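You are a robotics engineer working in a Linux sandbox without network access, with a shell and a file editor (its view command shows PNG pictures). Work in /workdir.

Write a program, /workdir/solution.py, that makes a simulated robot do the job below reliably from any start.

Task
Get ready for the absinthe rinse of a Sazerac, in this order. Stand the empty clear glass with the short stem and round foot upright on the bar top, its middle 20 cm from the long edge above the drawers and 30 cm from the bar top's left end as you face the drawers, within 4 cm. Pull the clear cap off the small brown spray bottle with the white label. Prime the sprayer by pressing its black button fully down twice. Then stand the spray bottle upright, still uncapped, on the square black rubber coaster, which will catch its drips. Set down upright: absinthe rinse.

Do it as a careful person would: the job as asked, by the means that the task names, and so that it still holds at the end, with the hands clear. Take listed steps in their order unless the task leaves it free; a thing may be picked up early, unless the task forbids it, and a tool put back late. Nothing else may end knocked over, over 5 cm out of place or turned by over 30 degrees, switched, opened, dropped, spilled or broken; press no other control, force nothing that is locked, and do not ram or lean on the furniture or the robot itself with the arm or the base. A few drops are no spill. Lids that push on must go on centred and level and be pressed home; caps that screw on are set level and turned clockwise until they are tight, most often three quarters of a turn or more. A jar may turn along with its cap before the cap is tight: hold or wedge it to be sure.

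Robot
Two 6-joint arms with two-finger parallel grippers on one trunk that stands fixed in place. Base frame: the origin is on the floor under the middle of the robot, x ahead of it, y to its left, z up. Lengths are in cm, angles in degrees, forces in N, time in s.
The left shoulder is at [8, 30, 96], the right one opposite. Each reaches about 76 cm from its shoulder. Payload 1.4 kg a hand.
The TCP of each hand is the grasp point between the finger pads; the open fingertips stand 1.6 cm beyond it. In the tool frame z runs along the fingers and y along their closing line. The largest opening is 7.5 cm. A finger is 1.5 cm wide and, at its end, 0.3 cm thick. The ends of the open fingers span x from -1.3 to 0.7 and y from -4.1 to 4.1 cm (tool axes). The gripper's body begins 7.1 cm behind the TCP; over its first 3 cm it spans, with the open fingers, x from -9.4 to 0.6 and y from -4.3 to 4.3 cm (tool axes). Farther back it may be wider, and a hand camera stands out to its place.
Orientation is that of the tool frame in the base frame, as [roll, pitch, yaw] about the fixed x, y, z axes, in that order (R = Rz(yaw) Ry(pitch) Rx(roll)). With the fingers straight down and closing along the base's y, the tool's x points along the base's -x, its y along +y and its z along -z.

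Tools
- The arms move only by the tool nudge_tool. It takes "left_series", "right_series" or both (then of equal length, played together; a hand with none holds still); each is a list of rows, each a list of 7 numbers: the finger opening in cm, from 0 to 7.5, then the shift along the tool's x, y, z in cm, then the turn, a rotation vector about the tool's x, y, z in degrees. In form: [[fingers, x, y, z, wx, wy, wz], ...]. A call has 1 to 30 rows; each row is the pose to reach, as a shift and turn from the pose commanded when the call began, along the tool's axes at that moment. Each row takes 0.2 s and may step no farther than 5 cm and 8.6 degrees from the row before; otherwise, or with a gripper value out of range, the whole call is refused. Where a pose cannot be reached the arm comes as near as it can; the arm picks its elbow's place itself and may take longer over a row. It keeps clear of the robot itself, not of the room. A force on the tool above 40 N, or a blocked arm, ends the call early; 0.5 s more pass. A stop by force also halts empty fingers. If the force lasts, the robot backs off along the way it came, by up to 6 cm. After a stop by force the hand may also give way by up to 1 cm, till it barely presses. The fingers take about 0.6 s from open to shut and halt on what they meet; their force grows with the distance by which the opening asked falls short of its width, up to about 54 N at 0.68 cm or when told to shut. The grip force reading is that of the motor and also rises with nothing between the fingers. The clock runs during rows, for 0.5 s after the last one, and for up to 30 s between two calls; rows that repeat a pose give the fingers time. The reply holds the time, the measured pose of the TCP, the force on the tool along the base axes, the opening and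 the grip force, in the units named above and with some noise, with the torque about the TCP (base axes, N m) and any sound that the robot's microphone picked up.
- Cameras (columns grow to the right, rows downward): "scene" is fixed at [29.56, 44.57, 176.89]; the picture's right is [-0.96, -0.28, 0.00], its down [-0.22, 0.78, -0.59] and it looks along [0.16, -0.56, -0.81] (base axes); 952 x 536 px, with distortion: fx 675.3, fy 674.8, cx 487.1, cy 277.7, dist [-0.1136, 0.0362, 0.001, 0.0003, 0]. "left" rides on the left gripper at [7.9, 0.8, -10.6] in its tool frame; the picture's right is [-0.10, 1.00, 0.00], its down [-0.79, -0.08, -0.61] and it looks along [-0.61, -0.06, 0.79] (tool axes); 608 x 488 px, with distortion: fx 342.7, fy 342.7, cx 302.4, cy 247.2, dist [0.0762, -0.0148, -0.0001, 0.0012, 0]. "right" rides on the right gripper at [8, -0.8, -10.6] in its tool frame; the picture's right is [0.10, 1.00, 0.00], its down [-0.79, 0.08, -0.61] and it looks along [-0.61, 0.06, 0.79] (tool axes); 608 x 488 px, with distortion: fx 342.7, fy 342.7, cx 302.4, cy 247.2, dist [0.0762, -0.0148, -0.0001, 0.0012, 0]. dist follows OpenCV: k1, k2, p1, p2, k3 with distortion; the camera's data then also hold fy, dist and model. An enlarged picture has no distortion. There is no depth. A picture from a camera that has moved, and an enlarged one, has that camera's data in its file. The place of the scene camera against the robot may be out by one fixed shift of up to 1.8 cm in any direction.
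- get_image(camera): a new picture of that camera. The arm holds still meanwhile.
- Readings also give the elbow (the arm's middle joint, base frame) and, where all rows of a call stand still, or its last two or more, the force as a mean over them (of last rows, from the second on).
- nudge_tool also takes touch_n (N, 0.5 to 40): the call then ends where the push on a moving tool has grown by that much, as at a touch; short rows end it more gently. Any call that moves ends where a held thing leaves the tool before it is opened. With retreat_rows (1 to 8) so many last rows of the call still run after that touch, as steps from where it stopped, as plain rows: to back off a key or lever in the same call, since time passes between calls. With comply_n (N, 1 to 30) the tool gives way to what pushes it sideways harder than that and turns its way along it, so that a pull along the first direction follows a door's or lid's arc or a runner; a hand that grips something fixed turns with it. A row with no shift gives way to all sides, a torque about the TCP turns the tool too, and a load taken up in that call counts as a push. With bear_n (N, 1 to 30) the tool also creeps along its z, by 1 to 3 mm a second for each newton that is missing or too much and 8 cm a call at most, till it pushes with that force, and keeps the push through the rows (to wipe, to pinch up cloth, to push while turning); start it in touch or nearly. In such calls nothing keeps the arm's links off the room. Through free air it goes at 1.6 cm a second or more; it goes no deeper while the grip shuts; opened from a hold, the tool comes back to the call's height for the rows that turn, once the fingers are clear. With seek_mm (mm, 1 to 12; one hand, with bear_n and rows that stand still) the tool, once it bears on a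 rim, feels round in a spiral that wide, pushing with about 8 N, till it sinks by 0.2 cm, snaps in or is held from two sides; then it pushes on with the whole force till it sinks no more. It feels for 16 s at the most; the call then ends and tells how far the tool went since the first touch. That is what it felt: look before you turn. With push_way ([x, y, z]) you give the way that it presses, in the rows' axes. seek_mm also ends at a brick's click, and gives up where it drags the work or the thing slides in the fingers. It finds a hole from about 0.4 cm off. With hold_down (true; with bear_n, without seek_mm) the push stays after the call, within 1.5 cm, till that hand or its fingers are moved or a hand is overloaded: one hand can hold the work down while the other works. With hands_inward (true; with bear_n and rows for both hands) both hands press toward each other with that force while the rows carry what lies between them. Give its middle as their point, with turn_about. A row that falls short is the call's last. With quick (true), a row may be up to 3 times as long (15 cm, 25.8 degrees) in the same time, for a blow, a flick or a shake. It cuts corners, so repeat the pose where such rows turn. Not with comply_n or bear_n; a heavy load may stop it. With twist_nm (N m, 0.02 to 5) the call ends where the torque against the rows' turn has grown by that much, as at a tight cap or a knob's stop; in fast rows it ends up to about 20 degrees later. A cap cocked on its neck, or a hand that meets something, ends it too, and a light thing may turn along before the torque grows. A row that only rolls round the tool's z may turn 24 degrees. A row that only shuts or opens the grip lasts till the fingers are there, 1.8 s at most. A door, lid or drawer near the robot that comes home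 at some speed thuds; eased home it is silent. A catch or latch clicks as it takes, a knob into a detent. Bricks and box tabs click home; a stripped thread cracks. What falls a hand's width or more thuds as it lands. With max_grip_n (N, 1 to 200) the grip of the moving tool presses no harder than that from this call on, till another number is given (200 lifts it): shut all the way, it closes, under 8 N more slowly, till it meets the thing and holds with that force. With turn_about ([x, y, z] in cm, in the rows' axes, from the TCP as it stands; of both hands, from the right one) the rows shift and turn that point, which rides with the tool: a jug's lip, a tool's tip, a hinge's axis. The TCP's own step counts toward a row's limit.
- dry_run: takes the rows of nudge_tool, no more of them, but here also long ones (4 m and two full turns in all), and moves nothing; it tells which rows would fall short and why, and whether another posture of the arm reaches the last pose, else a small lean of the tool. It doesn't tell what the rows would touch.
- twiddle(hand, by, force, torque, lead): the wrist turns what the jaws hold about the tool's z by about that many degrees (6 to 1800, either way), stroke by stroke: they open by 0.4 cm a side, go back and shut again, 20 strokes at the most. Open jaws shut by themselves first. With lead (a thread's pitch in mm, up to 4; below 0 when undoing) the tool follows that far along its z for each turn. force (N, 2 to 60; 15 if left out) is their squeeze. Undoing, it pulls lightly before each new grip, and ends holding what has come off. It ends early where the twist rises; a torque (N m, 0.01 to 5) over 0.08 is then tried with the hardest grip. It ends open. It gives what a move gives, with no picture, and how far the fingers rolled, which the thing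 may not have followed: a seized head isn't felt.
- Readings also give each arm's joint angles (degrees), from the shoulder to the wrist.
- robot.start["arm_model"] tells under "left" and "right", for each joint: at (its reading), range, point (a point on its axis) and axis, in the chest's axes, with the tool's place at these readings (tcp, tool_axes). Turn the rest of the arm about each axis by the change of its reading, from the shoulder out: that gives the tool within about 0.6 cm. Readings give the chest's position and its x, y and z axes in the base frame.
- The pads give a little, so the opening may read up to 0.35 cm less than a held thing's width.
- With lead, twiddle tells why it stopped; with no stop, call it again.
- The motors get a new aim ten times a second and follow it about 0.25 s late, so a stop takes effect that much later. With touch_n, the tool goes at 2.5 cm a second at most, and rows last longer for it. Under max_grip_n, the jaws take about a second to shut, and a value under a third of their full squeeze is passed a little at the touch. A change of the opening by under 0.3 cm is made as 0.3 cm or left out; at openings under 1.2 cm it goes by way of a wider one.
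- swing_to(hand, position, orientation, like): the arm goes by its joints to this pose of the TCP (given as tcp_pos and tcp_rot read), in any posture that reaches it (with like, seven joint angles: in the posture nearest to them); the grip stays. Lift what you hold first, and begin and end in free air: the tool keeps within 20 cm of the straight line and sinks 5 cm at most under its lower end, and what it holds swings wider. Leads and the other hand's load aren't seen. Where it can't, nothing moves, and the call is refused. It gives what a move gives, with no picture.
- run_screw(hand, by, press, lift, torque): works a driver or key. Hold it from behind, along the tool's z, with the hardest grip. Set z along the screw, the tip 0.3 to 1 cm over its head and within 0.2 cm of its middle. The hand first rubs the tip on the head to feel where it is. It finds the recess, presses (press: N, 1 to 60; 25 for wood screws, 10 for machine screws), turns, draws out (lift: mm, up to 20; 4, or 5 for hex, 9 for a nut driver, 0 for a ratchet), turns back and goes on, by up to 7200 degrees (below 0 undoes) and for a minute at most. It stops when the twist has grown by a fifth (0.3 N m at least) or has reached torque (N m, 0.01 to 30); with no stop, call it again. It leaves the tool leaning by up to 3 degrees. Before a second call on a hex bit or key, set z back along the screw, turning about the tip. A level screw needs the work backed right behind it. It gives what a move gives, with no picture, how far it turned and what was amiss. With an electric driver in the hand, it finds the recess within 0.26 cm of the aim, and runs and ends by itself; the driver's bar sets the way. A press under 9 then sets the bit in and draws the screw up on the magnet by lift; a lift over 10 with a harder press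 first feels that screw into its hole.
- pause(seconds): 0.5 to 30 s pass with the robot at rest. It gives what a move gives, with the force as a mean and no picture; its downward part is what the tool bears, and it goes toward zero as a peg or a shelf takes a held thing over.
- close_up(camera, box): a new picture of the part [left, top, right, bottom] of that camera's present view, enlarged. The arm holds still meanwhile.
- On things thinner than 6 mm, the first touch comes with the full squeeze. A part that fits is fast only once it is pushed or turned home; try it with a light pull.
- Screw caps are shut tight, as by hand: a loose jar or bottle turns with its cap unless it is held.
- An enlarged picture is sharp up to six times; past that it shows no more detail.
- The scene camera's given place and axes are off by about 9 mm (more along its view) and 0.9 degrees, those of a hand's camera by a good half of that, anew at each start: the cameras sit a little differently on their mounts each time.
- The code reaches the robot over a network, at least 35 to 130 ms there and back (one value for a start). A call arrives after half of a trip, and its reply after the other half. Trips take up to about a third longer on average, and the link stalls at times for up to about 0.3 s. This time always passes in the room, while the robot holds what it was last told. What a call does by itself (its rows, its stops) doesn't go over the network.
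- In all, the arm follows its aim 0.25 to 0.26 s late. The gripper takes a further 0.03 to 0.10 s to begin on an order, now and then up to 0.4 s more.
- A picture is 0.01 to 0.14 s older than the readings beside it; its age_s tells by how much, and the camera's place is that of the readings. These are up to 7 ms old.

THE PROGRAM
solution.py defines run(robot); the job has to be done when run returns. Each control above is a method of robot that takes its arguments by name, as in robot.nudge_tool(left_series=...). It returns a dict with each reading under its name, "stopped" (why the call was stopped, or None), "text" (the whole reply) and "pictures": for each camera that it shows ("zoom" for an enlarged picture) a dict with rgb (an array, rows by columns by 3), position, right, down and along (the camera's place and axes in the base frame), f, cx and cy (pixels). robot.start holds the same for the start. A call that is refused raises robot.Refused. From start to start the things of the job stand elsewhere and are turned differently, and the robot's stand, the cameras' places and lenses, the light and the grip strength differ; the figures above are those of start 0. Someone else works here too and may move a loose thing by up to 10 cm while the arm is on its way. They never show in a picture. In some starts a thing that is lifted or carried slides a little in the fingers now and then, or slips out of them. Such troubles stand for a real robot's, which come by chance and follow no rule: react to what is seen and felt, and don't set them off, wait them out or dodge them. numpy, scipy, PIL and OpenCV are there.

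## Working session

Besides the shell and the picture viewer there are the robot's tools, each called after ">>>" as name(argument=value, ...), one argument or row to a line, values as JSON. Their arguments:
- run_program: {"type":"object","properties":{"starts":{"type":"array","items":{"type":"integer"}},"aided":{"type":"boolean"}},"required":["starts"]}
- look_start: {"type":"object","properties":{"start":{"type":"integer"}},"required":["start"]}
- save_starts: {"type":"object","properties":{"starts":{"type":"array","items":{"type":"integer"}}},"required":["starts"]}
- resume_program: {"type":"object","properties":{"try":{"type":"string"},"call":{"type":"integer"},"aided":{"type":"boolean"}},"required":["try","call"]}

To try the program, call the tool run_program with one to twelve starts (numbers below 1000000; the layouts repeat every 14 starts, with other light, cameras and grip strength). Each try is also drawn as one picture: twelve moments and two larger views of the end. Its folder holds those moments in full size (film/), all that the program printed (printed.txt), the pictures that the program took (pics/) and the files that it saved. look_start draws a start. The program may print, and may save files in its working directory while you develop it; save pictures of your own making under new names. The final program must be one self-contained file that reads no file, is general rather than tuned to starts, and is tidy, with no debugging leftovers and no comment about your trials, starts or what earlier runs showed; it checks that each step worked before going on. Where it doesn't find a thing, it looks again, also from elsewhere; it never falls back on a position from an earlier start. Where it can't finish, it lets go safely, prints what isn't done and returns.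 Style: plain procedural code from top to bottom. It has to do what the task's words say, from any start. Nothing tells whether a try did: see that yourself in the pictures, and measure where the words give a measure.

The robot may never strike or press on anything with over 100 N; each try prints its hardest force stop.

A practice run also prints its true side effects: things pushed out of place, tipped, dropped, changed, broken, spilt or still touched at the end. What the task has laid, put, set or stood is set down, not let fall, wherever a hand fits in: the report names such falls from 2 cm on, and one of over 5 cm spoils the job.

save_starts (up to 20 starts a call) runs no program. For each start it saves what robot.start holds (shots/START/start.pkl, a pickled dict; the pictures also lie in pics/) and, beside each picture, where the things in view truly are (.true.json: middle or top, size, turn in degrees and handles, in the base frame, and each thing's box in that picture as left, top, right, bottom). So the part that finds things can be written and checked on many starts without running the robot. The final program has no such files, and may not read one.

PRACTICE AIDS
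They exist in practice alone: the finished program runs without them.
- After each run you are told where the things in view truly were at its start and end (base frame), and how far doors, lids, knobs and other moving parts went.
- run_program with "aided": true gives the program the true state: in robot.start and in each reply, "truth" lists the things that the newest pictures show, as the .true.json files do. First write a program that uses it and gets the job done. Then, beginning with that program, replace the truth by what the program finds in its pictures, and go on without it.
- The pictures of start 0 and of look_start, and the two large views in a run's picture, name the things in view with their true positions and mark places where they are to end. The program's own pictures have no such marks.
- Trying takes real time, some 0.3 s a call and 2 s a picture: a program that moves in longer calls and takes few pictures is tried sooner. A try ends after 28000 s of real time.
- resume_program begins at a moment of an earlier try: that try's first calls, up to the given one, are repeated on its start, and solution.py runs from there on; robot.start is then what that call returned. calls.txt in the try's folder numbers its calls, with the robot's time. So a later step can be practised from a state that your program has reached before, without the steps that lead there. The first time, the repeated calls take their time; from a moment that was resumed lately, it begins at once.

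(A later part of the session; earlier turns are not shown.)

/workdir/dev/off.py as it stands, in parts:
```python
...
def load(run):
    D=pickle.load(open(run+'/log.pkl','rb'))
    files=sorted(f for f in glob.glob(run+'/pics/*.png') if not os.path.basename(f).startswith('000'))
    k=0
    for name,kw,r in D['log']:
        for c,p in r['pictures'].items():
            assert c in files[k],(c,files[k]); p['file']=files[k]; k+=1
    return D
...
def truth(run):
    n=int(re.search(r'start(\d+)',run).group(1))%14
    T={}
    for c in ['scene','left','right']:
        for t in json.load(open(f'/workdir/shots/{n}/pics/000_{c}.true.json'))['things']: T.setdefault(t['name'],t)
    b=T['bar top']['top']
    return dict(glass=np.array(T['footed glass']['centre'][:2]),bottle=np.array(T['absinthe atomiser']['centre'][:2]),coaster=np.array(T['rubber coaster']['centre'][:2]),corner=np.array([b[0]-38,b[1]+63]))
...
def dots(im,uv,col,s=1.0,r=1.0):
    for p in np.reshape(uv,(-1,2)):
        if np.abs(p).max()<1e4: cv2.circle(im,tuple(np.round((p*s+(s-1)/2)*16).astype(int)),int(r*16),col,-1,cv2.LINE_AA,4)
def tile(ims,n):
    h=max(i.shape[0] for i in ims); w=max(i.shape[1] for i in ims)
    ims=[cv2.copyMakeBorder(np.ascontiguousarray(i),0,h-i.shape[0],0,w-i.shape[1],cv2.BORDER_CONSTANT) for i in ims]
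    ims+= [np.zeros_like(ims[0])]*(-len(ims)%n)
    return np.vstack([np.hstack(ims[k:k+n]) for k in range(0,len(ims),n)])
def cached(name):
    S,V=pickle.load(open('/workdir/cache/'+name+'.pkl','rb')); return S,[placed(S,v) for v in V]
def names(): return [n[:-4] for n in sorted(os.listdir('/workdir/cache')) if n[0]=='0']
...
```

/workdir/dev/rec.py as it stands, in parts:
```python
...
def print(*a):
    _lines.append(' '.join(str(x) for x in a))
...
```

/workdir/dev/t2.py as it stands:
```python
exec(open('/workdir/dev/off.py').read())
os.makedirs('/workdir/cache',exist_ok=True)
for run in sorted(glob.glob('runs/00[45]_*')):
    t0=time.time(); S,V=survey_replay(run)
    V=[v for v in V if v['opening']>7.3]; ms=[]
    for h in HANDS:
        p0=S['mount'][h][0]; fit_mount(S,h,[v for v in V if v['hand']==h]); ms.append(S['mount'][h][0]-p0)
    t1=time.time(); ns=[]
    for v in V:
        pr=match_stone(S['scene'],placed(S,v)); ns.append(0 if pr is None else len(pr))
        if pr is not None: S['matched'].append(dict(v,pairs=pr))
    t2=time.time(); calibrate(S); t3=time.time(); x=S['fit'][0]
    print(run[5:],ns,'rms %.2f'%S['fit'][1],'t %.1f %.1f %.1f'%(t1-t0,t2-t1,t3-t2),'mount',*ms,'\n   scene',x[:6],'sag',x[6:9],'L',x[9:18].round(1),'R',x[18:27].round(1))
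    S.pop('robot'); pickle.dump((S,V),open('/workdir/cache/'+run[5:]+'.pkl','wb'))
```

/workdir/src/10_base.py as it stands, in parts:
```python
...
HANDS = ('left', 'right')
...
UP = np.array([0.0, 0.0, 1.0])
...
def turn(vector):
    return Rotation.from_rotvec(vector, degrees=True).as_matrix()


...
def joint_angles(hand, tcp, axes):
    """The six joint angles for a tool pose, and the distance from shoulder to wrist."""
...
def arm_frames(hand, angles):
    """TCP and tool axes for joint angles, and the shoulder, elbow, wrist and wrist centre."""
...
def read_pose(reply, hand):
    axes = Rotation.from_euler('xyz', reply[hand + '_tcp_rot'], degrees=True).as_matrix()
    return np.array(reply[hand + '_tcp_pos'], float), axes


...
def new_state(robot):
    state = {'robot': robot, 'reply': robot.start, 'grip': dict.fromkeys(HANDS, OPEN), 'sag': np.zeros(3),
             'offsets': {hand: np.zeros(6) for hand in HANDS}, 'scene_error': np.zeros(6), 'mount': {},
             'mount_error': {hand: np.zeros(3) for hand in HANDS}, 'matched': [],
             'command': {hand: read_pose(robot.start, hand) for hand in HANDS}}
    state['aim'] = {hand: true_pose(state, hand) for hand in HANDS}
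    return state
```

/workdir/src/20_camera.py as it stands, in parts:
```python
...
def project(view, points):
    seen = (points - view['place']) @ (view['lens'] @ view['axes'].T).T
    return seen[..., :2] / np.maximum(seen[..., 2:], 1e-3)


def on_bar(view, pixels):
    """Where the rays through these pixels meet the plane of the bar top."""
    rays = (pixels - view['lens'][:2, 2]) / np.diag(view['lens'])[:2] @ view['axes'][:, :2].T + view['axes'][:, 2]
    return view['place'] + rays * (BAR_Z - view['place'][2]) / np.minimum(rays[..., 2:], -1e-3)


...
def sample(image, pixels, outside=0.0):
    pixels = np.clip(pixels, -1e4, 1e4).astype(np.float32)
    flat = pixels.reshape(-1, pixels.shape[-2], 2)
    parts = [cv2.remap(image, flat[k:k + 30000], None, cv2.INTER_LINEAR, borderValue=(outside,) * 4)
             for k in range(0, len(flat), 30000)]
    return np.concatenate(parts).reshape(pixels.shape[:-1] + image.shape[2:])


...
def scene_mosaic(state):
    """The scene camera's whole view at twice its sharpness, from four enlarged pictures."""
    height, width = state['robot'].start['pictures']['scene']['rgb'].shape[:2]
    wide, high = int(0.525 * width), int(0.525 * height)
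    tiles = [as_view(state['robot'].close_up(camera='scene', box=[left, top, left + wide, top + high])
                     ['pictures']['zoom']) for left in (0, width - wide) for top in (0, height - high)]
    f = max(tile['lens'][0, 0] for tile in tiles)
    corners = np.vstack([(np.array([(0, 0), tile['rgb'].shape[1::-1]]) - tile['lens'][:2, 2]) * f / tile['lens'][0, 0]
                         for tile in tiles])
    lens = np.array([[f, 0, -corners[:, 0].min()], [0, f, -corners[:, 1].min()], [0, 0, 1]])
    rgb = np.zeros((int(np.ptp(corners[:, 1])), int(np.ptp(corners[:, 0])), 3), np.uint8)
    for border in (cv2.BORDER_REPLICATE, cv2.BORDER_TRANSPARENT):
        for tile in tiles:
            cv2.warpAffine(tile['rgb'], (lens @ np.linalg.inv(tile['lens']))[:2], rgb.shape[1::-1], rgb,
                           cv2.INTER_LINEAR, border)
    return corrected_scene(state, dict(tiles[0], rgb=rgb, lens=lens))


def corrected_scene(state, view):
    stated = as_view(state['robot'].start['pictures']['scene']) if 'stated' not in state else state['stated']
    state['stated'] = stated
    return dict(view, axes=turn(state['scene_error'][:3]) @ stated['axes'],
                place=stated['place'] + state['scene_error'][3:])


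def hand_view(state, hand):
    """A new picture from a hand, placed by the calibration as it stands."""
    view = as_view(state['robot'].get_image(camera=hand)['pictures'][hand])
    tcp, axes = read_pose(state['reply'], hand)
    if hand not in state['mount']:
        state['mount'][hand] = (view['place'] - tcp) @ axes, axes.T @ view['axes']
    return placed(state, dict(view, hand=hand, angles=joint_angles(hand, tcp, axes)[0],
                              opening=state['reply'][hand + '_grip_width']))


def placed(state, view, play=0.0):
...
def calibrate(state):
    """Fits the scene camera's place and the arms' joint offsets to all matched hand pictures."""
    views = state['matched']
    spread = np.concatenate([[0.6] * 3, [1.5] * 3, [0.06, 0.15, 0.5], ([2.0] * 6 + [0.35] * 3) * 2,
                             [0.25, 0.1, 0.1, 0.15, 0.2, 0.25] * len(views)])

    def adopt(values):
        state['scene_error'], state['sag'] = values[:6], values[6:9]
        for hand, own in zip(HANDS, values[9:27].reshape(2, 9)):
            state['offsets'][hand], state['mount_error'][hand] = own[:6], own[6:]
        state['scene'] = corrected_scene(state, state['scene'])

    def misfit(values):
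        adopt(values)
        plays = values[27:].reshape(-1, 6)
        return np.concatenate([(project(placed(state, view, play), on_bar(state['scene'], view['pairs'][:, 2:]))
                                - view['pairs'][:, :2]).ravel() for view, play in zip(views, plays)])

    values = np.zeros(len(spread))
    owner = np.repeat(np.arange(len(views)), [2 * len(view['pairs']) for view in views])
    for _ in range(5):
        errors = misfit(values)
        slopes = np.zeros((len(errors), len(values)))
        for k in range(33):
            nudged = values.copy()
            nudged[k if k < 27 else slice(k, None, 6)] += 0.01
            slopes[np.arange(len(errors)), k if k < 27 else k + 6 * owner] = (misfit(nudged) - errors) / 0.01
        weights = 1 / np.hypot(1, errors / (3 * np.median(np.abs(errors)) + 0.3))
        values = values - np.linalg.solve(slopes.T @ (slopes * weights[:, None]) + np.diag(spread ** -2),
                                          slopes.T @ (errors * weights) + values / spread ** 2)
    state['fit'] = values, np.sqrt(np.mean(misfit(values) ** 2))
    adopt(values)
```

```bash
cd /workdir && python - <<'EOF'
s=open('src/20_camera.py').read()
old=s[s.index("def corrected_scene"):s.index("def hand_view")]
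new='''def corrected_scene(state, view):
    """The scene camera's view placed by the calibration: its own error, and the trunk's turn."""
    error, (place, axes) = state['scene_error'], state['scene_stated']
    trunk = turn(error[6] * UP)
    return dict(view, axes=trunk @ turn(error[:3]) @ axes, place=trunk @ (place + error[3:6]))


'''
s=s.replace(old,new)
s=s.replace("""    spread = np.concatenate([[0.6] * 3, [1.5] * 3, [0.06, 0.15, 0.5], ([2.0] * 6 + [0.35] * 3) * 2,
                             [0.25, 0.1, 0.1, 0.15, 0.2, 0.25] * len(views)])
""","""    shared = [0.6] * 3 + [1.5] * 3 + [2.5] + [0.06, 0.15, 0.5] + ([2.0] * 6 + [0.35] * 3) * 2
    count, spread = len(shared), np.array(shared + [0.25, 0.1, 0.1, 0.15, 0.2, 0.25] * len(views))
""")
s=s.replace("values[:6], values[6:9]","values[:7], values[7:10]").replace("values[9:27].reshape","values[10:count].reshape").replace("values[27:]","values[count:]")
s=s.replace("range(33)","range(count + 6)").replace("k if k < 27 else","k if k < count else")
s=s.replace("    state['fit'] = values, np.sqrt(np.mean(misfit(values) ** 2))\n    adopt(values)\n","    return np.median(np.abs(misfit(values)))\n")
s=s.replace("    return corrected_scene(state, dict(tiles[0], rgb=rgb, lens=lens))","    state['scene_stated'] = tiles[0]['place'], tiles[0]['axes']\n    return corrected_scene(state, {'rgb': rgb, 'lens': lens})")
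open('src/20_camera.py','w').write(s)
s=open('src/10_base.py').read(); open('src/10_base.py','w').write(s.replace("'scene_error': np.zeros(6)","'scene_error': np.zeros(7)"))
s=open('dev/t2.py').read()
s=s.replace("calibrate(S); t3=time.time(); x=S['fit'][0]","rms=calibrate(S); t3=time.time()").replace("S['fit'][1]","rms")
s=s.replace("'\\n   scene',x[:6],'sag',x[6:9],'L',x[9:18].round(1),'R',x[18:27].round(1))","'\\n   scene',S['scene_error'],'sag',S['sag'],*[np.r_[S['offsets'][h],S['mount_error'][h]].round(1) for h in HANDS])")
open('dev/t2.py','w').write(s)
s=open('dev/off.py').read()
s+='''def truth_in(S,name):
    R=turn(S['scene_error'][6]*UP); return {k:R@np.array([*p,93]) for k,p in truth(name).items()}
'''
open('dev/off.py','w').write(s)
EOF
python dev/t2.py
```

```text
004_start23 [60, 60, 60, 60, 0, 0, 60, 60, 60, 60, 0, 0] rms 0.11 t 1.6 2.8 0.2 mount [-0.17 -0.58 -0.07] [-0.83 -0.24  0.09] 
   scene [-0.36 -0.34  0.15 -0.33 -0.91 -2.01 -2.35] sag [0.04 0.06 0.88] [-2.2 -0.6  0.7 -3.7 -0.8 -1.4  0.1 -0.1  0. ] [-2.9 -1.3  2.3  1.   2.  -1.  -0.1 -0.2 -0.1]
004_start4 [60, 60, 60, 60, 40, 36, 60, 60, 60, 60, 43, 43] rms 0.11 t 1.6 3.1 0.3 mount [-0.48  0.5  -0.13] [ 0.52  0.43 -0.29] 
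   scene [-0.07 -0.57  0.21 -1.31  0.68  0.2   0.56] sag [0.07 0.16 0.11] [ 0.8  0.9 -1.3  1.8 -0.5  4.5 -0.1 -0.2  0.1] [ 0.2  0.4 -1.1  0.3  0.1  1.5  0.   0.3  0.1]
004_start6 [43, 60, 60, 53, 0, 0, 0, 60, 60, 60, 60, 58] rms 0.14 t 1.5 3.0 0.2 mount [-0.3  -0.09  0.57] [-0.46 -0.18  0.47] 
   scene [ 1.08  0.66 -0.35  1.23 -0.28 -0.6  -3.94] sag [0.03 0.06 0.17] [-3.8  0.1 -0.7 -3.6  2.3  0.5 -0.2 -0.2  0.1] [-3.5  0.2  0.7  4.2  0.5 -0.4 -0.2 -0.1 -0.1]
005_start0 [0, 60, 60, 60, 0, 60, 60, 60, 60, 39] rms 0.11 t 1.3 2.6 0.2 mount [-0.19 -0.78  0.25] [-0.16 -0.19  0.55] 
   scene [ 0.62  0.44 -0.02 -0.21  0.21  0.26  0.32] sag [0.07 0.1  0.08] [-0.7  0.6 -0.9  0.4  1.8  0.8 -0.  -0.2 -0. ] [-0.2  0.4 -0.7  1.1 -0.7 -2.   0.   0.  -0.1]
005_start1 [60, 60, 60, 60, 0, 59, 60, 60, 60, 0] rms 0.14 t 1.3 2.6 0.2 mount [ 0.13  0.23 -0.29] [0.18 0.   0.09] 
   scene [ 0.26  0.67  0.1  -1.42  0.15 -1.27  0.09] sag [0.01 0.05 0.47] [ 0.3 -0.8  0.9  1.2 -0.1  0.3 -0.2  0.1  0.1] [-0.5 -0.1  0.1  2.   1.   3.8  0.1  0.3  0. ]
005_start10 [60, 60, 60, 60, 39, 0, 60, 60, 60, 46] rms 0.11 t 1.3 2.8 0.2 mount [ 0.42  0.02 -0.08] [-0.75  0.76  0.78] 
   scene [-0.11 -0.    0.18 -1.15 -0.95  0.21 -0.3 ] sag [0.03 0.07 0.32] [-0.1 -0.8  1.3  1.  -0.1  0.1  0.  -0.1  0.1] [-0.  -0.3  1.   2.  -0.1  1.8  0.  -0.1 -0. ]
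005_start11 [52, 60, 60, 60, 42, 0, 60, 60, 60, 0] rms 0.12 t 1.3 2.7 0.2 mount [-0.2  -0.98  0.83] [-0.19 -0.1   0.16] 
   scene [ 1.   -0.42 -0.25  0.52  0.82 -0.42 -1.25] sag [0.08 0.09 0.23] [-0.9 -0.  -0.1  1.3 -0.4  0.5  0.2 -0.2  0.1] [-1.   0.   0.6  3.5 -0.5 -0.6 -0.2  0.2 -0. ]
005_start12 [44, 60, 60, 60, 40, 60, 60, 60, 60, 0] rms 0.13 t 1.3 2.7 0.2 mount [-0.2  -0.14 -0.67] [ 0.33  0.47 -0.24] 
   scene [ 0.14  0.22  0.01  0.69  0.59 -1.05  2.35] sag [0.08 0.13 0.1 ] [ 2.   0.3 -0.7  2.2  0.5  0.7 -0.  -0.   0.1] [ 2.3  1.  -2.  -1.9 -1.  -0.7  0.2 -0.  -0.1]
005_start13 [60, 60, 60, 60, 0, 60, 60, 60, 60, 0] rms 0.12 t 1.2 2.6 0.2 mount [0.07 0.37 0.39] [-0.21  0.36  0.32] 
   scene [ 0.34 -0.25  0.05  0.22 -1.53 -0.03  0.45] sag [ 0.06  0.03 -0.17] [ 0.4  0.2 -0.7 -0.2  0.5  2.2  0.1 -0.2  0. ] [ 0.6  0.8 -1.7 -0.1 -1.2 -0.1  0.2  0.2 -0.1]
005_start3 [0, 60, 60, 60, 0, 60, 60, 60, 60, 45] rms 0.13 t 1.3 2.5 0.2 mount [ 0.32  0.11 -0.65] [0.6  0.24 0.14] 
   scene [ 0.06  0.21 -0.69  0.25  1.75 -0.32 -2.39] sag [0.06 0.08 0.43] [-2.   0.4 -0.8  0.3  0.3  1.4 -0.1 -0.   0.1] [-2.5  0.3  0.6  5.4  0.4  3.2  0.2  0.2 -0.1]
005_start30 [60, 60, 60, 60, 37, 0, 60, 60, 60, 0] rms 0.12 t 1.2 2.6 0.2 mount [ 0.06 -0.13 -0.16] [-0.26  0.03 -0.05] 
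   scene [ 0.7  -0.09  0.41 -1.19 -0.74 -0.71  1.31] sag [0.01 0.01 0.14] [ 1.1 -0.3  0.8  2.1  0.7 -1.2 -0.1  0.1 -0. ] [ 1.4  0.1 -0.1 -0.6 -0.8  0.4 -0.1 -0.   0. ]
005_start32 [60, 60, 60, 60, 52, 34, 60, 60, 60, 36] rms 0.13 t 1.3 2.8 0.2 mount [ 0.69 -0.39 -0.41] [-0.53  0.13  0.44] 
   scene [ 0.58  0.11 -0.04  0.7  -0.7  -0.24  0.92] sag [0.07 0.1  0.09] [ 0.8  0.6 -0.9  1.7 -0.6  4.4  0.1 -0.1  0.2] [ 0.2  0.2 -0.8  0.1  0.3  1.4  0.  -0.   0. ]
005_start5 [60, 60, 60, 60, 0, 60, 60, 60, 60, 0] rms 0.14 t 1.2 2.6 0.2 mount [-0.16 -0.03  0.63] [-0.08 -0.33 -0.29] 
   scene [-0.58  0.8   0.34  2.8  -2.57  0.79  0.92] sag [0.04 0.03 0.05] [ 1.   0.3 -0.4  0.7 -0.5  0.4 -0.3  0.1  0.1] [ 0.8  0.3 -0.7 -1.1 -0.7 -1.3  0.1  0.2 -0.1]
005_start7 [60, 60, 60, 60, 30, 60, 60, 60, 60, 38] rms 0.15 t 1.3 2.3 0.2 mount [-0.23  0.18 -0.06] [-0.56  0.42  0.7 ] 
   scene [ 0.48  0.55 -0.2   0.94 -0.03 -0.73 -0.75] sag [0.03 0.07 0.33] [ 0.   0.1 -0.4  0.2 -1.3 -0.3  0.1 -0.2  0. ] [-0.8  0.1 -0.2  1.8  0.3  1.7  0.6 -0.  -0.1]
005_start8 [60, 60, 60, 57, 0, 60, 60, 60, 60, 0] rms 0.13 t 1.1 2.3 0.2 mount [-0.21  0.18 -0.15] [0.27 0.23 0.14] 
   scene [-1.01 -0.21 -0.44 -1.83  1.51 -3.66 -2.29] sag [0.02 0.05 0.67] [-1.6  0.  -0.5 -2.6 -0.4 -1.5  0.  -0.2 -0. ] [-2.9 -0.5  1.1  1.8  3.2 -3.2 -0.1  0.2 -0.2]
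```

```bash
cd /workdir && cat > dev/t9.py <<'EOF'
exec(open('/workdir/dev/off.py').read())
for n in range(14):
    s=pickle.load(open(f'shots/{n}/start.pkl','rb')); am=s['arm_model']
    if n==0: print({k:(v if k!='joints' else '') for k,v in am['left'].items()} if isinstance(am['left'],dict) else am['left'])
    print(n,s['chest position'],np.array(s['chest axes'])[0],[np.array(am[h]['joints'][0]['point']) for h in HANDS] if 'joints' in am['left'] else '',[(joint_angles(h,*read_pose(s,h))[0]-s[h+'_joint angles']).round(1) for h in HANDS])
for name in ('004_start6','005_start3','005_start8','005_start12'):
    S,V=cached(name); R=turn(-S['scene_error'][6]*UP); print(name)
    for v in S['matched']:
        w=placed(S,v); P=on_bar(S['scene'],v['pairs'][:,2:])
        f=lambda c:dict(w,axes=turn(c[:3])@w['axes'],place=w['place']+c[3:])
        u=f(least_squares(lambda c:(project(f(c),P)-v['pairs'][:,:2]).ravel(),np.zeros(6),loss='soft_l1').x)
        pl,ax=S['mount'][v['hand']]; tool=R@u['axes']@ax.T; tcp=R@u['place']-tool@pl
        t0,a0,_=arm_frames(v['hand'],v['angles'])
        print('  ',v['hand'][0],v['angles'].round(0),'dq',joint_angles(v['hand'],tcp,tool)[0]-v['angles'],'dp',tcp-t0,'drot',Rotation.from_matrix(tool@a0.T).as_rotvec(degrees=True))
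EOF
python dev/t9.py
```

```text
{'at': [-0.23, 4.79, 0.0, 87.41, 87.63, 90.18, -0.3], 'range': [[-148.0, 173.0], [-88.0, 118.0], [0.0, 0.0], [2.0, 175.0], [-88.0, 88.0], [2.0, 178.0], [-118.0, 118.0]], 'point': [[6.0, 30.0, -4.09], [8.0, 30.01, 0.0], [8.0, 30.01, 0.0], [10.2, 30.01, 26.31], [34.92, 30.11, 31.37], [38.89, 30.13, 23.98], [34.95, 30.13, 20.44]], 'axis': [[0.0, 0.0, -1.0], [-0.004, 1.0, 0.0], [0.0, 0.0, 0.0], [-0.004, 1.0, 0.0], [-0.004, 1.0, 0.0], [1.0, 0.004, 0.0031], [-0.0031, -0.0032, 1.0]], 'slides': [False, False, False, False, False, False, False], 'tcp': [30.59, 30.17, 7.32], 'tool_axes': [[-1.0, 0.0013, -0.0031], [0.0012, 1.0, 0.0032], [0.0031, 0.0032, -1.0]]}Traceback (most recent call last):
  File "/workdir/dev/t9.py", line 5, in <module>
    print(n,s['chest position'],np.array(s['chest axes'])[0],[np.array(am[h]['joints'][0]['point']) for h in HANDS] if 'joints' in am['left'] else '',[(joint_angles(h,*read_pose(s,h))[0]-s[h+'_joint angles']).round(1) for h in HANDS])
                                                                                                                                                        ~~~~~~~~~~~~~~~~~~~~~~~~~~~~~~~~~~^~~~~~~~~~~~~~~~~~~~~
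ValueError: operands could not be broadcast together with shapes (6,) (7,) 
```

```bash
cd /workdir && python - <<'EOF'
s=open('dev/t9.py').read().split('\n')
s[3]=""
s[4]="    print(n,s['chest position'],np.array(s['chest axes'])[0],[np.array(am[h]['point'][0]) for h in HANDS],[(joint_angles(h,*read_pose(s,h))[0]-np.delete(s[h+'_joint angles'],2)*[-1,1,1,1,1,1]).round(1) for h in HANDS])"
open('dev/t9.py','w').write('\n'.join(s))
EOF
python dev/t9.py
```

```text
0 [0.0, -0.0, 96.01] [1. 0. 0.] [array([ 6.  , 30.  , -4.09]), array([  6.  , -30.  ,  -4.09])] [array([ -0. ,  -0.1,   0.1,   0. , -90. ,   0.6]), array([-72.5,  -0.2,   0.1,   0. , -89.4,  -0.1])]
1 [0.01, -0.0, 96.02] [1. 0. 0.] [array([ 6.  , 30.  , -4.09]), array([  6.  , -30.  ,  -4.09])] [array([  0. ,  -0.1,   0. ,   0.1, -90. ,   0.6]), array([-72.5,  -0.1,   0.1,  -0. , -90.5,   0. ])]
2 [-0.01, -0.0, 96.0] [1. 0. 0.] [array([ 6.  , 30.  , -4.09]), array([  6.  , -30.  ,  -4.09])] [array([  0. ,  -0.1,   0. ,   0.1, -90. ,   0.4]), array([-72.4,  -0.2,   0.1,   0.1, -89.3,  -0. ])]
3 [0.0, 0.02, 96.01] [1. 0. 0.] [array([ 6.  , 30.  , -4.09]), array([  6.  , -30.  ,  -4.09])] [array([  0. ,  -0.1,   0.1,   0. , -90. ,   0.4]), array([-72.5,  -0.1,   0. ,   0. , -90.9,  -0.1])]
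4 [0.02, -0.01, 96.02] [1. 0. 0.] [array([ 6.  , 30.  , -4.09]), array([  6.  , -30.  ,  -4.09])] [array([ -0. ,  -0.2,   0.1,   0. , -90. ,   0.6]), array([-72.5,  -0.2,   0.1,  -0. , -90. ,  -0.1])]
5 [0.02, -0.0, 96.0] [1. 0. 0.] [array([ 6.  , 30.  , -4.09]), array([  6.  , -30.  ,  -4.09])] [array([ -0. ,  -0.2,   0.1,   0.1, -90. ,   0.4]), array([-72.5,  -0.1,   0. ,   0.1, -90.8,   0. ])]
6 [-0.01, 0.01, 96.01] [1. 0. 0.] [array([ 6.  , 30.  , -4.09]), array([  6.  , -30.  ,  -4.09])] [array([ -0. ,  -0.2,   0.2,  -0.1, -90. ,   0.4]), array([  0.5,  -0.1,   0.1,   0.1, -90.8,   0.1])]
7 [0.0, 0.0, 96.0] [1. 0. 0.] [array([ 6.  , 30.  , -4.09]), array([  6.  , -30.  ,  -4.09])] [array([ -0. ,  -0.1,   0.2,   0. , -90. ,   0.5]), array([-72.5,  -0.1,   0.1,   0.1, -89.2,  -0.1])]
8 [-0.0, -0.01, 96.0] [1. 0. 0.] [array([ 6.  , 30.  , -4.09]), array([  6.  , -30.  ,  -4.09])] [array([  0. ,  -0.1,   0.1,   0. , -90. ,   0.5]), array([-72.4,  -0.2,   0.1,  -0.1, -91.1,  -0. ])]
9 [-0.01, 0.01, 96.01] [1. 0. 0.] [array([ 6.  , 30.  , -4.09]), array([  6.  , -30.  ,  -4.09])] [array([  0.1,  -0.2,   0.1,   0.1, -90. ,   0.6]), array([-72.5,  -0. ,   0.1,   0.1, -91.4,  -0.1])]
10 [-0.01, 0.0, 96.0] [1. 0. 0.] [array([ 6.  , 30.  , -4.09]), array([  6.  , -30.  ,  -4.09])] [array([  0. ,  -0.1,   0. ,   0.1, -90. ,   0.4]), array([-72.3,  -0.1,   0.1,   0. , -89.6,  -0.1])]
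11 [-0.0, -0.0, 95.99] [1. 0. 0.] [array([ 6.  , 30.  , -4.09]), array([  6.  , -30.  ,  -4.09])] [array([ -0. ,  -0.2,   0.1,  -0. , -90. ,   0.6]), array([-72.5,  -0.1,   0. ,   0. , -89.6,  -0.1])]
12 [0.01, 0.01, 95.99] [1. 0. 0.] [array([ 6.  , 30.  , -4.09]), array([  6.  , -30.  ,  -4.09])] [array([ -0. ,  -0.1,   0. ,   0.1, -90. ,   0.4]), array([-72.4,  -0.2,   0. ,   0.1, -89.3,  -0. ])]
13 [-0.0, -0.01, 96.02] [1. 0. 0.] [array([ 6.  , 30.  , -4.09]), array([  6.  , -30.  ,  -4.09])] [array([  0. ,  -0.1,   0.1,  -0. , -90. ,   0.6]), array([-72.5,  -0.1,  -0. ,   0.1, -89.6,  -0.1])]
004_start6
   l [30. 10. 66. 83.  0.  0.] dq [ 2.59 -3.8   4.03 -4.83  0.84  2.7 ] dp [-0.84  1.8   0.63] drot [ 3.97 -2.96  0.46]
   l [-5. 14. 62. 77. -0. -0.] dq [ 0.26 -5.43  5.67 -4.94  2.56  0.61] dp [-0.43  1.    1.04] drot [ 2.13 -4.88  0.97]
   l [-42.  18.  57.  74.   0.  -0.] dq [-1.98 -4.93  6.08 -5.63  4.14 -1.05] dp [-0.32 -0.08  0.93] drot [-0.93 -5.3   1.14]
   l [-18.  23.  51.  65. -26.  27.] dq [-0.47 -6.67  9.21 -7.37  2.98  0.  ] dp [-0.39  0.61  0.98] drot [ 0.51 -5.26  1.59]
   r [ 5. 14. 62. 77.  0.  0.] dq [ 0.8   5.44 -6.53  5.7   0.68  0.23] dp [ 0.2   0.76 -0.77] drot [0.31 4.65 0.88]
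   r [42. 18. 57. 74. -0.  0.] dq [-1.25  5.5  -6.86  6.37  1.15 -1.97] dp [ 0.5  -0.5  -1.04] drot [-3.24  3.82  1.03]
   r [ 18.  22.  51.  65.  26. -26.] dq [  0.08   7.61 -10.85   8.58   0.93  -0.8 ] dp [ 0.35  0.4  -1.38] drot [-1.3   4.83  1.22]
   r [ 30.  12.  75.  33. -17.   9.] dq [-0.39  4.63 -4.59  4.68  1.38 -1.18] dp [ 0.68  0.35 -2.04] drot [-2.68  4.29  1.38]
   r [ 30.  12.  75.  33. -17.  10.] dq [-0.42  4.8  -4.88  4.9   1.43 -1.17] dp [ 0.72  0.36 -2.05] drot [-2.7   4.39  1.39]
005_start3
   l [-5. 14. 62. 77. -0. -0.] dq [ 0.84 -2.64  2.59 -0.41 -0.11  1.6 ] dp [-0.96  0.71  0.34] drot [ 0.6  -0.52 -0.63]
   l [-42.  19.  56.  75.  -0.  -0.] dq [-0.85 -2.82  3.83 -1.2   1.28  0.56] dp [-0.83  0.51  0.02] drot [ 0.9  -1.07 -0.68]
   l [-18.  23.  51.  64. -26.  26.] dq [ 0.05 -3.7   5.26 -1.87  0.5   1.34] dp [-0.92  0.58  0.05] drot [ 0.85 -1.22 -0.51]
   r [-30.  10.  66.  82.   0.  -0.] dq [ 1.62  2.71 -2.86  6.07  0.36  5.05] dp [-0.44  1.87 -0.57] drot [ 4.64  4.22 -3.03]
   r [ 5. 14. 61. 77. -0.  0.] dq [ 0.18  3.92 -4.7   6.87  0.11  3.63] dp [-0.97  0.34 -0.81] drot [ 1.03  6.18 -3.1 ]
   r [42. 19. 56. 75. -0.  0.] dq [-0.89  3.6  -3.91  6.81 -0.03  2.47] dp [-0.57 -1.1  -1.25] drot [-3.47  5.58 -3.11]
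   r [ 18.  23.  51.  64.  26. -26.] dq [-0.17  4.15 -5.38  7.69 -0.24  2.7 ] dp [-0.88 -0.33 -1.63] drot [-1.1   7.67 -2.21]
   r [ 30.  12.  75.  33. -17.   9.] dq [-0.54  3.27 -3.21  6.37  0.66  2.74] dp [-0.22 -0.23 -2.36] drot [-0.55  6.17 -1.43]
005_start8
   l [30. 10. 66. 83.  0.  0.] dq [ 2.25 -2.23  2.1  -3.46 -1.6  -0.26] dp [-0.05  0.96  0.56] drot [ 0.49 -3.87  1.85]
   l [-5. 15. 61. 78. -0.  0.] dq [ 1.1  -3.46  3.82 -4.06 -0.6  -1.42] dp [0.05 0.44 0.72] drot [-1.48 -3.57  2.06]
   l [-42.  19.  57.  75.  -0.   0.] dq [-0.43 -3.39  4.39 -4.42  0.59 -2.38] dp [-0.16 -0.28  0.6 ] drot [-2.85 -2.03  1.9 ]
   l [-18.  22.  52.  65. -26.  26.] dq [ 0.56 -3.67  4.93 -4.45 -0.35 -1.66] dp [-0.17  0.32  0.85] drot [-1.96 -1.95  1.41]
   r [-30.  10.  65.  83.   0.  -0.] dq [ 0.72  1.99 -1.97  2.07  3.61 -1.92] dp [ 0.67  1.15 -0.32] drot [3.34 0.42 3.8 ]
   r [ 5. 14. 61. 77.  0.  0.] dq [-0.43  3.04 -3.88  3.03  3.12 -3.06] dp [ 0.24  0.41 -0.28] drot [1.3  2.19 3.68]
   r [42. 18. 57. 75. -0.  0.] dq [-1.47  2.73 -3.31  3.21  3.11 -4.35] dp [ 0.32 -0.35 -0.55] drot [-1.2   2.29  3.84]
   r [ 18.  23.  50.  65.  26. -26.] dq [-0.78  3.6  -5.18  4.22  3.06 -3.77] dp [ 0.27  0.07 -0.41] drot [-0.12  0.9   3.75]
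005_start12
   l [30. 10. 66. 83.  0.  0.] dq [-1.55  2.64 -3.57  2.52  0.11 -0.61] dp [ 0.74 -0.65 -0.01] drot [-0.88  1.34 -0.94]
   l [-5. 15. 61. 77.  0. -0.] dq [-0.46  3.73 -5.77  3.58  0.46  0.48] dp [ 0.57 -0.19  0.12] drot [ 0.76  1.48 -0.69]
   l [-42.  18.  58.  74.  -0.  -0.] dq [ 0.43  3.18 -4.61  3.04  0.63  1.53] dp [ 0.72  0.17 -0.17] drot [ 2.05  0.36 -0.6 ]
   l [-18.  23.  51.  65. -26.  27.] dq [-0.19  4.5  -7.12  4.45  0.52  1.09] dp [ 0.69 -0.17 -0.31] drot [ 1.4   0.96 -0.6 ]
   l [-30.  12.  75.  33.  17.  -9.] dq [ 0.13  2.34 -2.31  1.31  0.    1.35] dp [ 0.67 -0.13 -0.69] drot [ 1.83  0.97 -0.51]
   r [-30.  11.  65.  83.   0.  -0.] dq [-1.44 -1.45  0.53 -2.36  0.11 -1.89] dp [-0.05 -1.09  0.78] drot [-2.22 -2.5   0.34]
   r [ 5. 14. 62. 77.  0.  0.] dq [-0.08 -2.39  1.96 -2.8  -1.24 -0.72] dp [ 0.18 -0.45  0.85] drot [-1.16 -3.34 -0.04]
   r [42. 18. 57. 75.  0.  0.] dq [ 1.31 -2.05  2.32 -3.12 -2.47  0.12] dp [0.06 0.36 0.62] drot [ 0.42 -3.48 -0.08]
   r [ 18.  22.  51.  65.  26. -27.] dq [ 0.13 -2.94  3.72 -3.9  -1.5  -0.59] dp [ 0.19 -0.3   0.79] drot [-0.35 -3.66 -0.49]
```

```bash
cd /workdir && cat > dev/t10.py <<'EOF'
exec(open('/workdir/dev/off.py').read())
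ims=[]
for name in names():
    S,V=cached(name); T=truth_in(S,name); sc=S['scene']
    X,Y=np.meshgrid(np.arange(-7,7,.06),np.arange(-7,7,.06))
    im=sample(sc['rgb'],project(sc,T['coaster']+np.stack([X,Y,0*X+.4],-1)))
    ims.append(np.clip(im*2.0,0,255).astype(np.uint8))
cv2.imwrite('pics/a.png',tile(ims,8)[:,:,::-1])
ims=[]
for name in names()[:12]:
    S,V=cached(name); T=truth_in(S,name); sc=S['scene']
    Y,X=np.meshgrid(np.arange(40,-50,-.3),np.arange(30,-20,-.3))
    R=turn(S['scene_error'][6]*UP); P=T['corner']+np.stack([X,Y-10,0*X],-1)@R.T
    row=[]
    for v in (sc,V[0],V[1]):
        im=sample(v['rgb'],project(v,P)); dots(im,[[100,100-k] for k in range(0,100,10)]+[[100+k,100] for k in range(0,200,10)] and np.array([[100,100-k] for k in range(0,100,10)]+[[100+k,100] for k in range(0,200,10)],float),(255,0,0)); row.append(im)
    ims+=row
cv2.imwrite('pics/b.png',tile(ims,6)[:,:,::-1])
EOF
python dev/t10.py
```

```text
(no output)
```

View /workdir/pics/a.png

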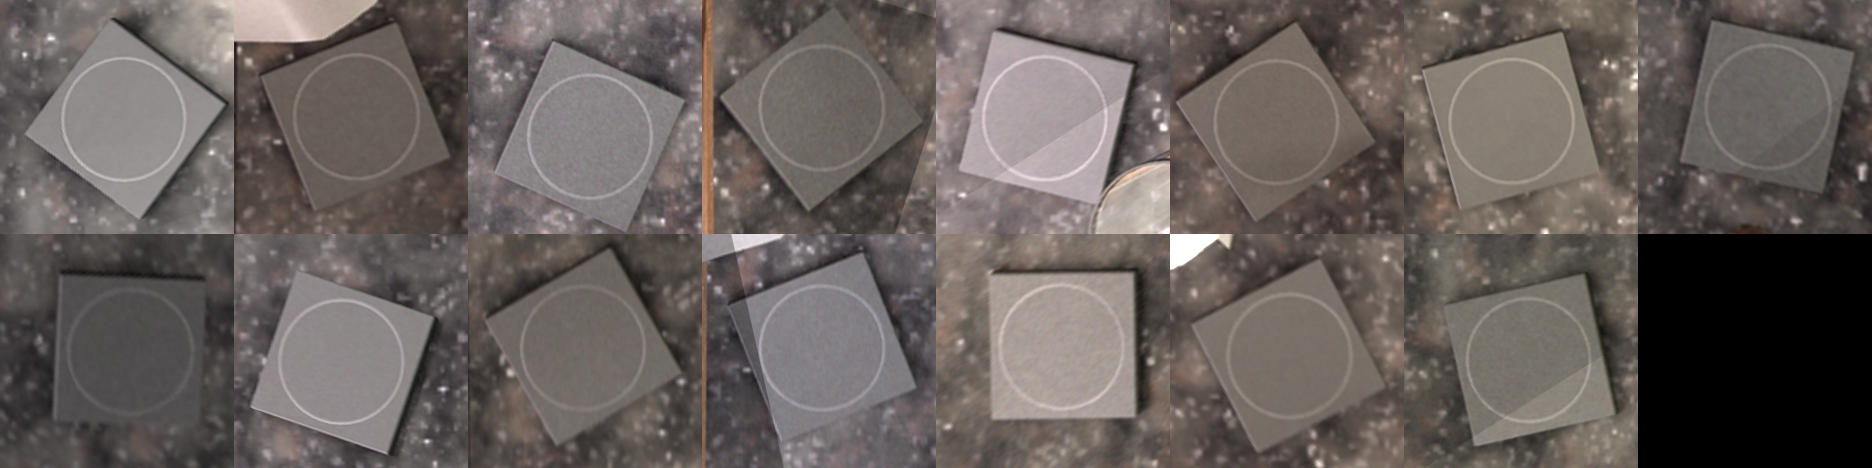

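View /workdir/pics/b.png

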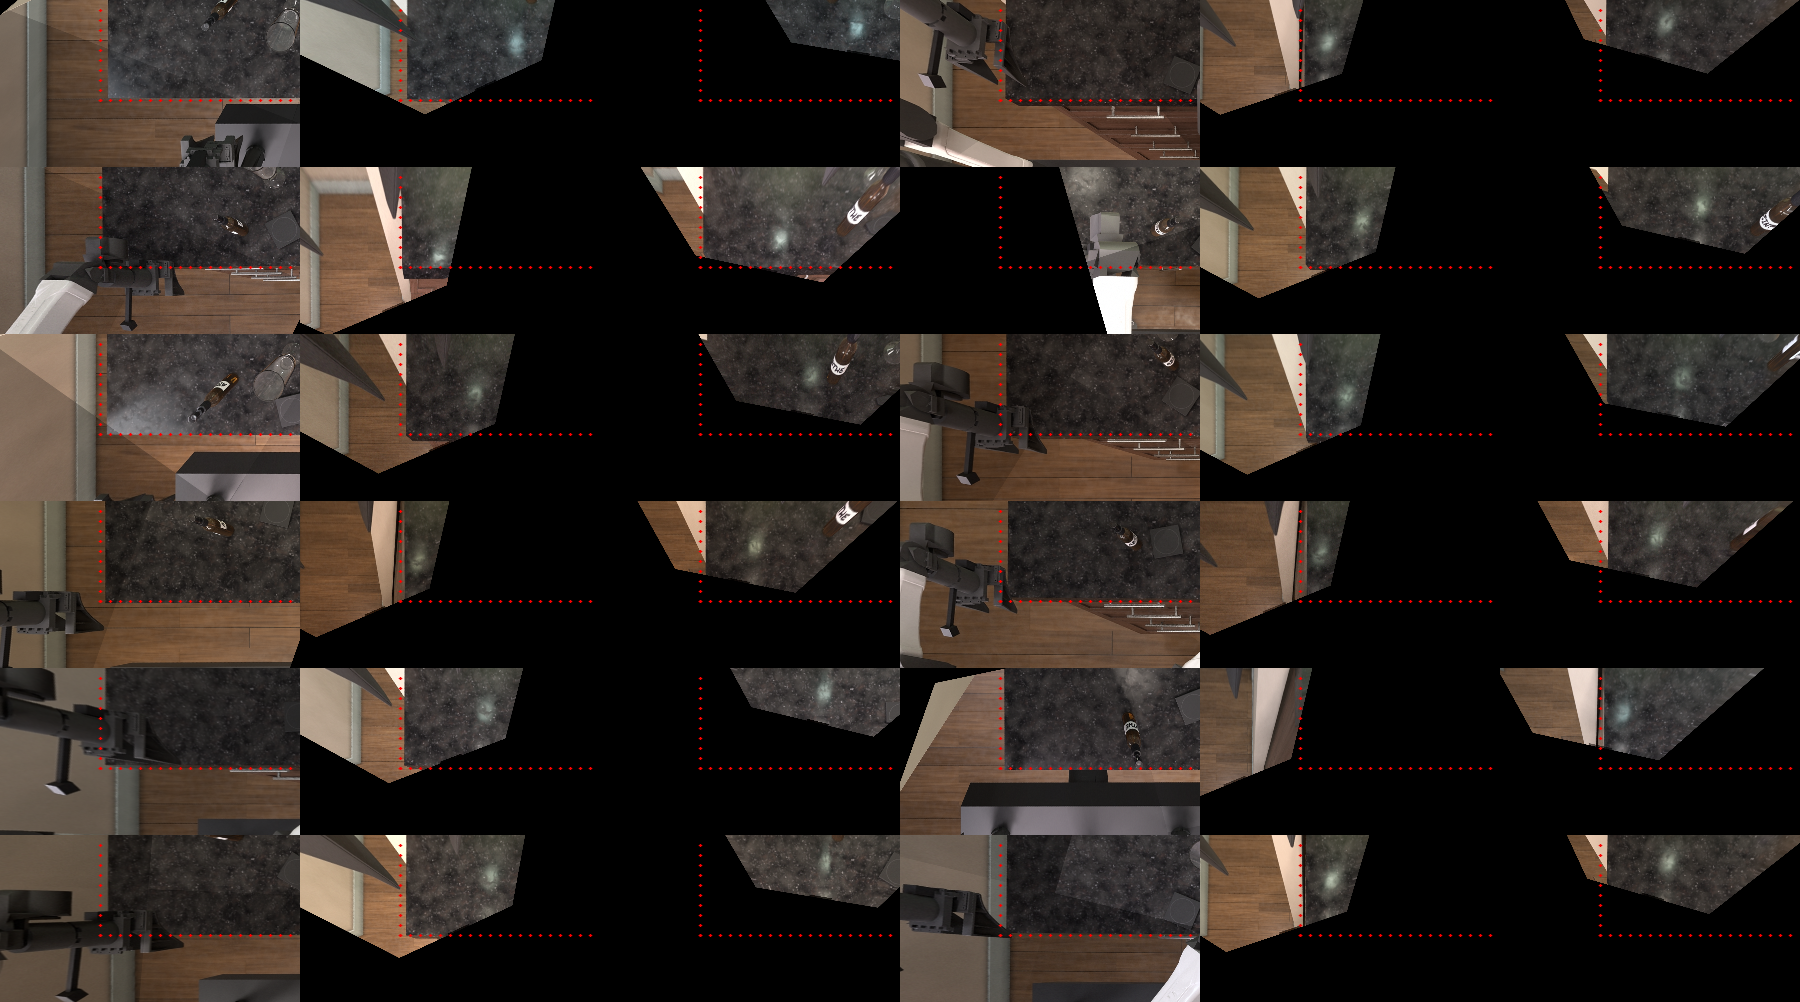

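```bash
cd /workdir && python - <<'EOF'
import json
for n in (0,6):
    J=json.load(open(f'shots/{n}/pics/000_scene.true.json'))
    print([k for k in J]); 
    for t in J['things']: print(t)
EOF
ls start0/pics
```

```text
['time_s', 'things']
{'name': 'footed glass', 'centre': [66.8, -8.4, 98.8], 'size': [7.7, 7.5, 11.6], 'yaw': 116.0, 'tilt': 0, 'foot_top_z': [93.0, 104.6], 'box': [307, 193, 370, 280]}
{'name': 'bar top', 'top': [74.8, -10.0, 93.0], 'size': [121.0, 74.5], 'yaw': -90.0, 'box': [-8, -7, 610, 570]}
{'name': 'absinthe atomiser', 'centre': [47.6, 6.7, 98.2], 'size': [3.9, 3.9, 10.5], 'yaw': -47.0, 'tilt': 0, 'foot_top_z': [93.0, 103.5], 'box': [414, 337, 446, 391]}
{'name': 'atomiser button', 'centre': [47.6, 6.7, 104.3], 'handles': [[47.6, 6.7, 104.8]], 'moves': 'slides', 'axis': [0.0, 0.0, -1.0], 'now': -0.0, 'shut_open': [0.0, 0.4], 'box': [421, 331, 433, 344]}
{'name': 'rubber coaster', 'centre': [43.5, -9.6, 93.2], 'size': [8.8, 8.8, 0.4], 'yaw': 52.0, 'tilt': 0, 'foot_top_z': [93.0, 93.4], 'box': [454, 258, 535, 326]}
{'name': 'atomiser cap', 'centre': [47.6, 6.7, 104.1], 'size': [2.0, 2.0, 2.2], 'yaw': -47.0, 'tilt': 0, 'foot_top_z': [103.0, 105.3], 'box': [419, 327, 435, 349]}
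{'name': 'top left bar cupboard drawer', 'centre': [62.1, 20.0, 77.7], 'handles': [[38.5, 20.0, 79.5]], 'moves': 'slides', 'axis': [-1.0, 0.0, 0.0], 'now': 0.0, 'shut_open': [0.0, 45.5]}
['time_s', 'things']
{'name': 'footed glass', 'centre': [73.6, -5.5, 98.8], 'size': [7.7, 7.5, 11.6], 'yaw': -172.0, 'tilt': 0, 'foot_top_z': [93.0, 104.6], 'box': [599, 303, 663, 393]}
{'name': 'bar top', 'top': [84.8, -15.0, 93.0], 'size': [121.0, 74.5], 'yaw': -90.0, 'box': [348, 97, 986, 570]}
{'name': 'absinthe atomiser', 'centre': [57.9, 4.2, 98.2], 'size': [3.9, 3.9, 10.5], 'yaw': -127.0, 'tilt': 0, 'foot_top_z': [93.0, 103.5], 'box': [482, 319, 509, 374]}
{'name': 'atomiser button', 'centre': [57.9, 4.2, 104.3], 'handles': [[57.9, 4.2, 104.8]], 'moves': 'slides', 'axis': [0.0, 0.0, -1.0], 'now': -0.0, 'shut_open': [0.0, 0.4], 'box': [491, 312, 500, 323]}
{'name': 'rubber coaster', 'centre': [57.8, -8.5, 93.2], 'size': [8.8, 8.8, 0.4], 'yaw': 118.0, 'tilt': 0, 'foot_top_z': [93.0, 93.4], 'box': [492, 394, 581, 475]}
{'name': 'atomiser cap', 'centre': [57.9, 4.2, 104.1], 'size': [2.0, 2.0, 2.2], 'yaw': -127.0, 'tilt': 0, 'foot_top_z': [103.0, 105.3], 'box': [488, 308, 503, 329]}
{'name': 'top left bar cupboard drawer', 'centre': [72.1, 15.0, 77.7], 'handles': [[48.5, 15.0, 79.5]], 'moves': 'slides', 'axis': [-1.0, 0.0, 0.0], 'now': 0.0, 'shut_open': [0.0, 45.5], 'box': [394, 336, 442, 431]}
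{'name': 'second left bar cupboard drawer', 'centre': [72.1, 15.0, 63.4], 'handles': [[48.5, 15.0, 65.2]], 'moves': 'slides', 'axis': [-1.0, 0.0, 0.0], 'now': 0.0, 'shut_open': [0.0, 45.5], 'box': [403, 379, 454, 469]}
000_left.json
000_left.png
000_right.json
000_right.png
000_scene.json
000_scene.png
```

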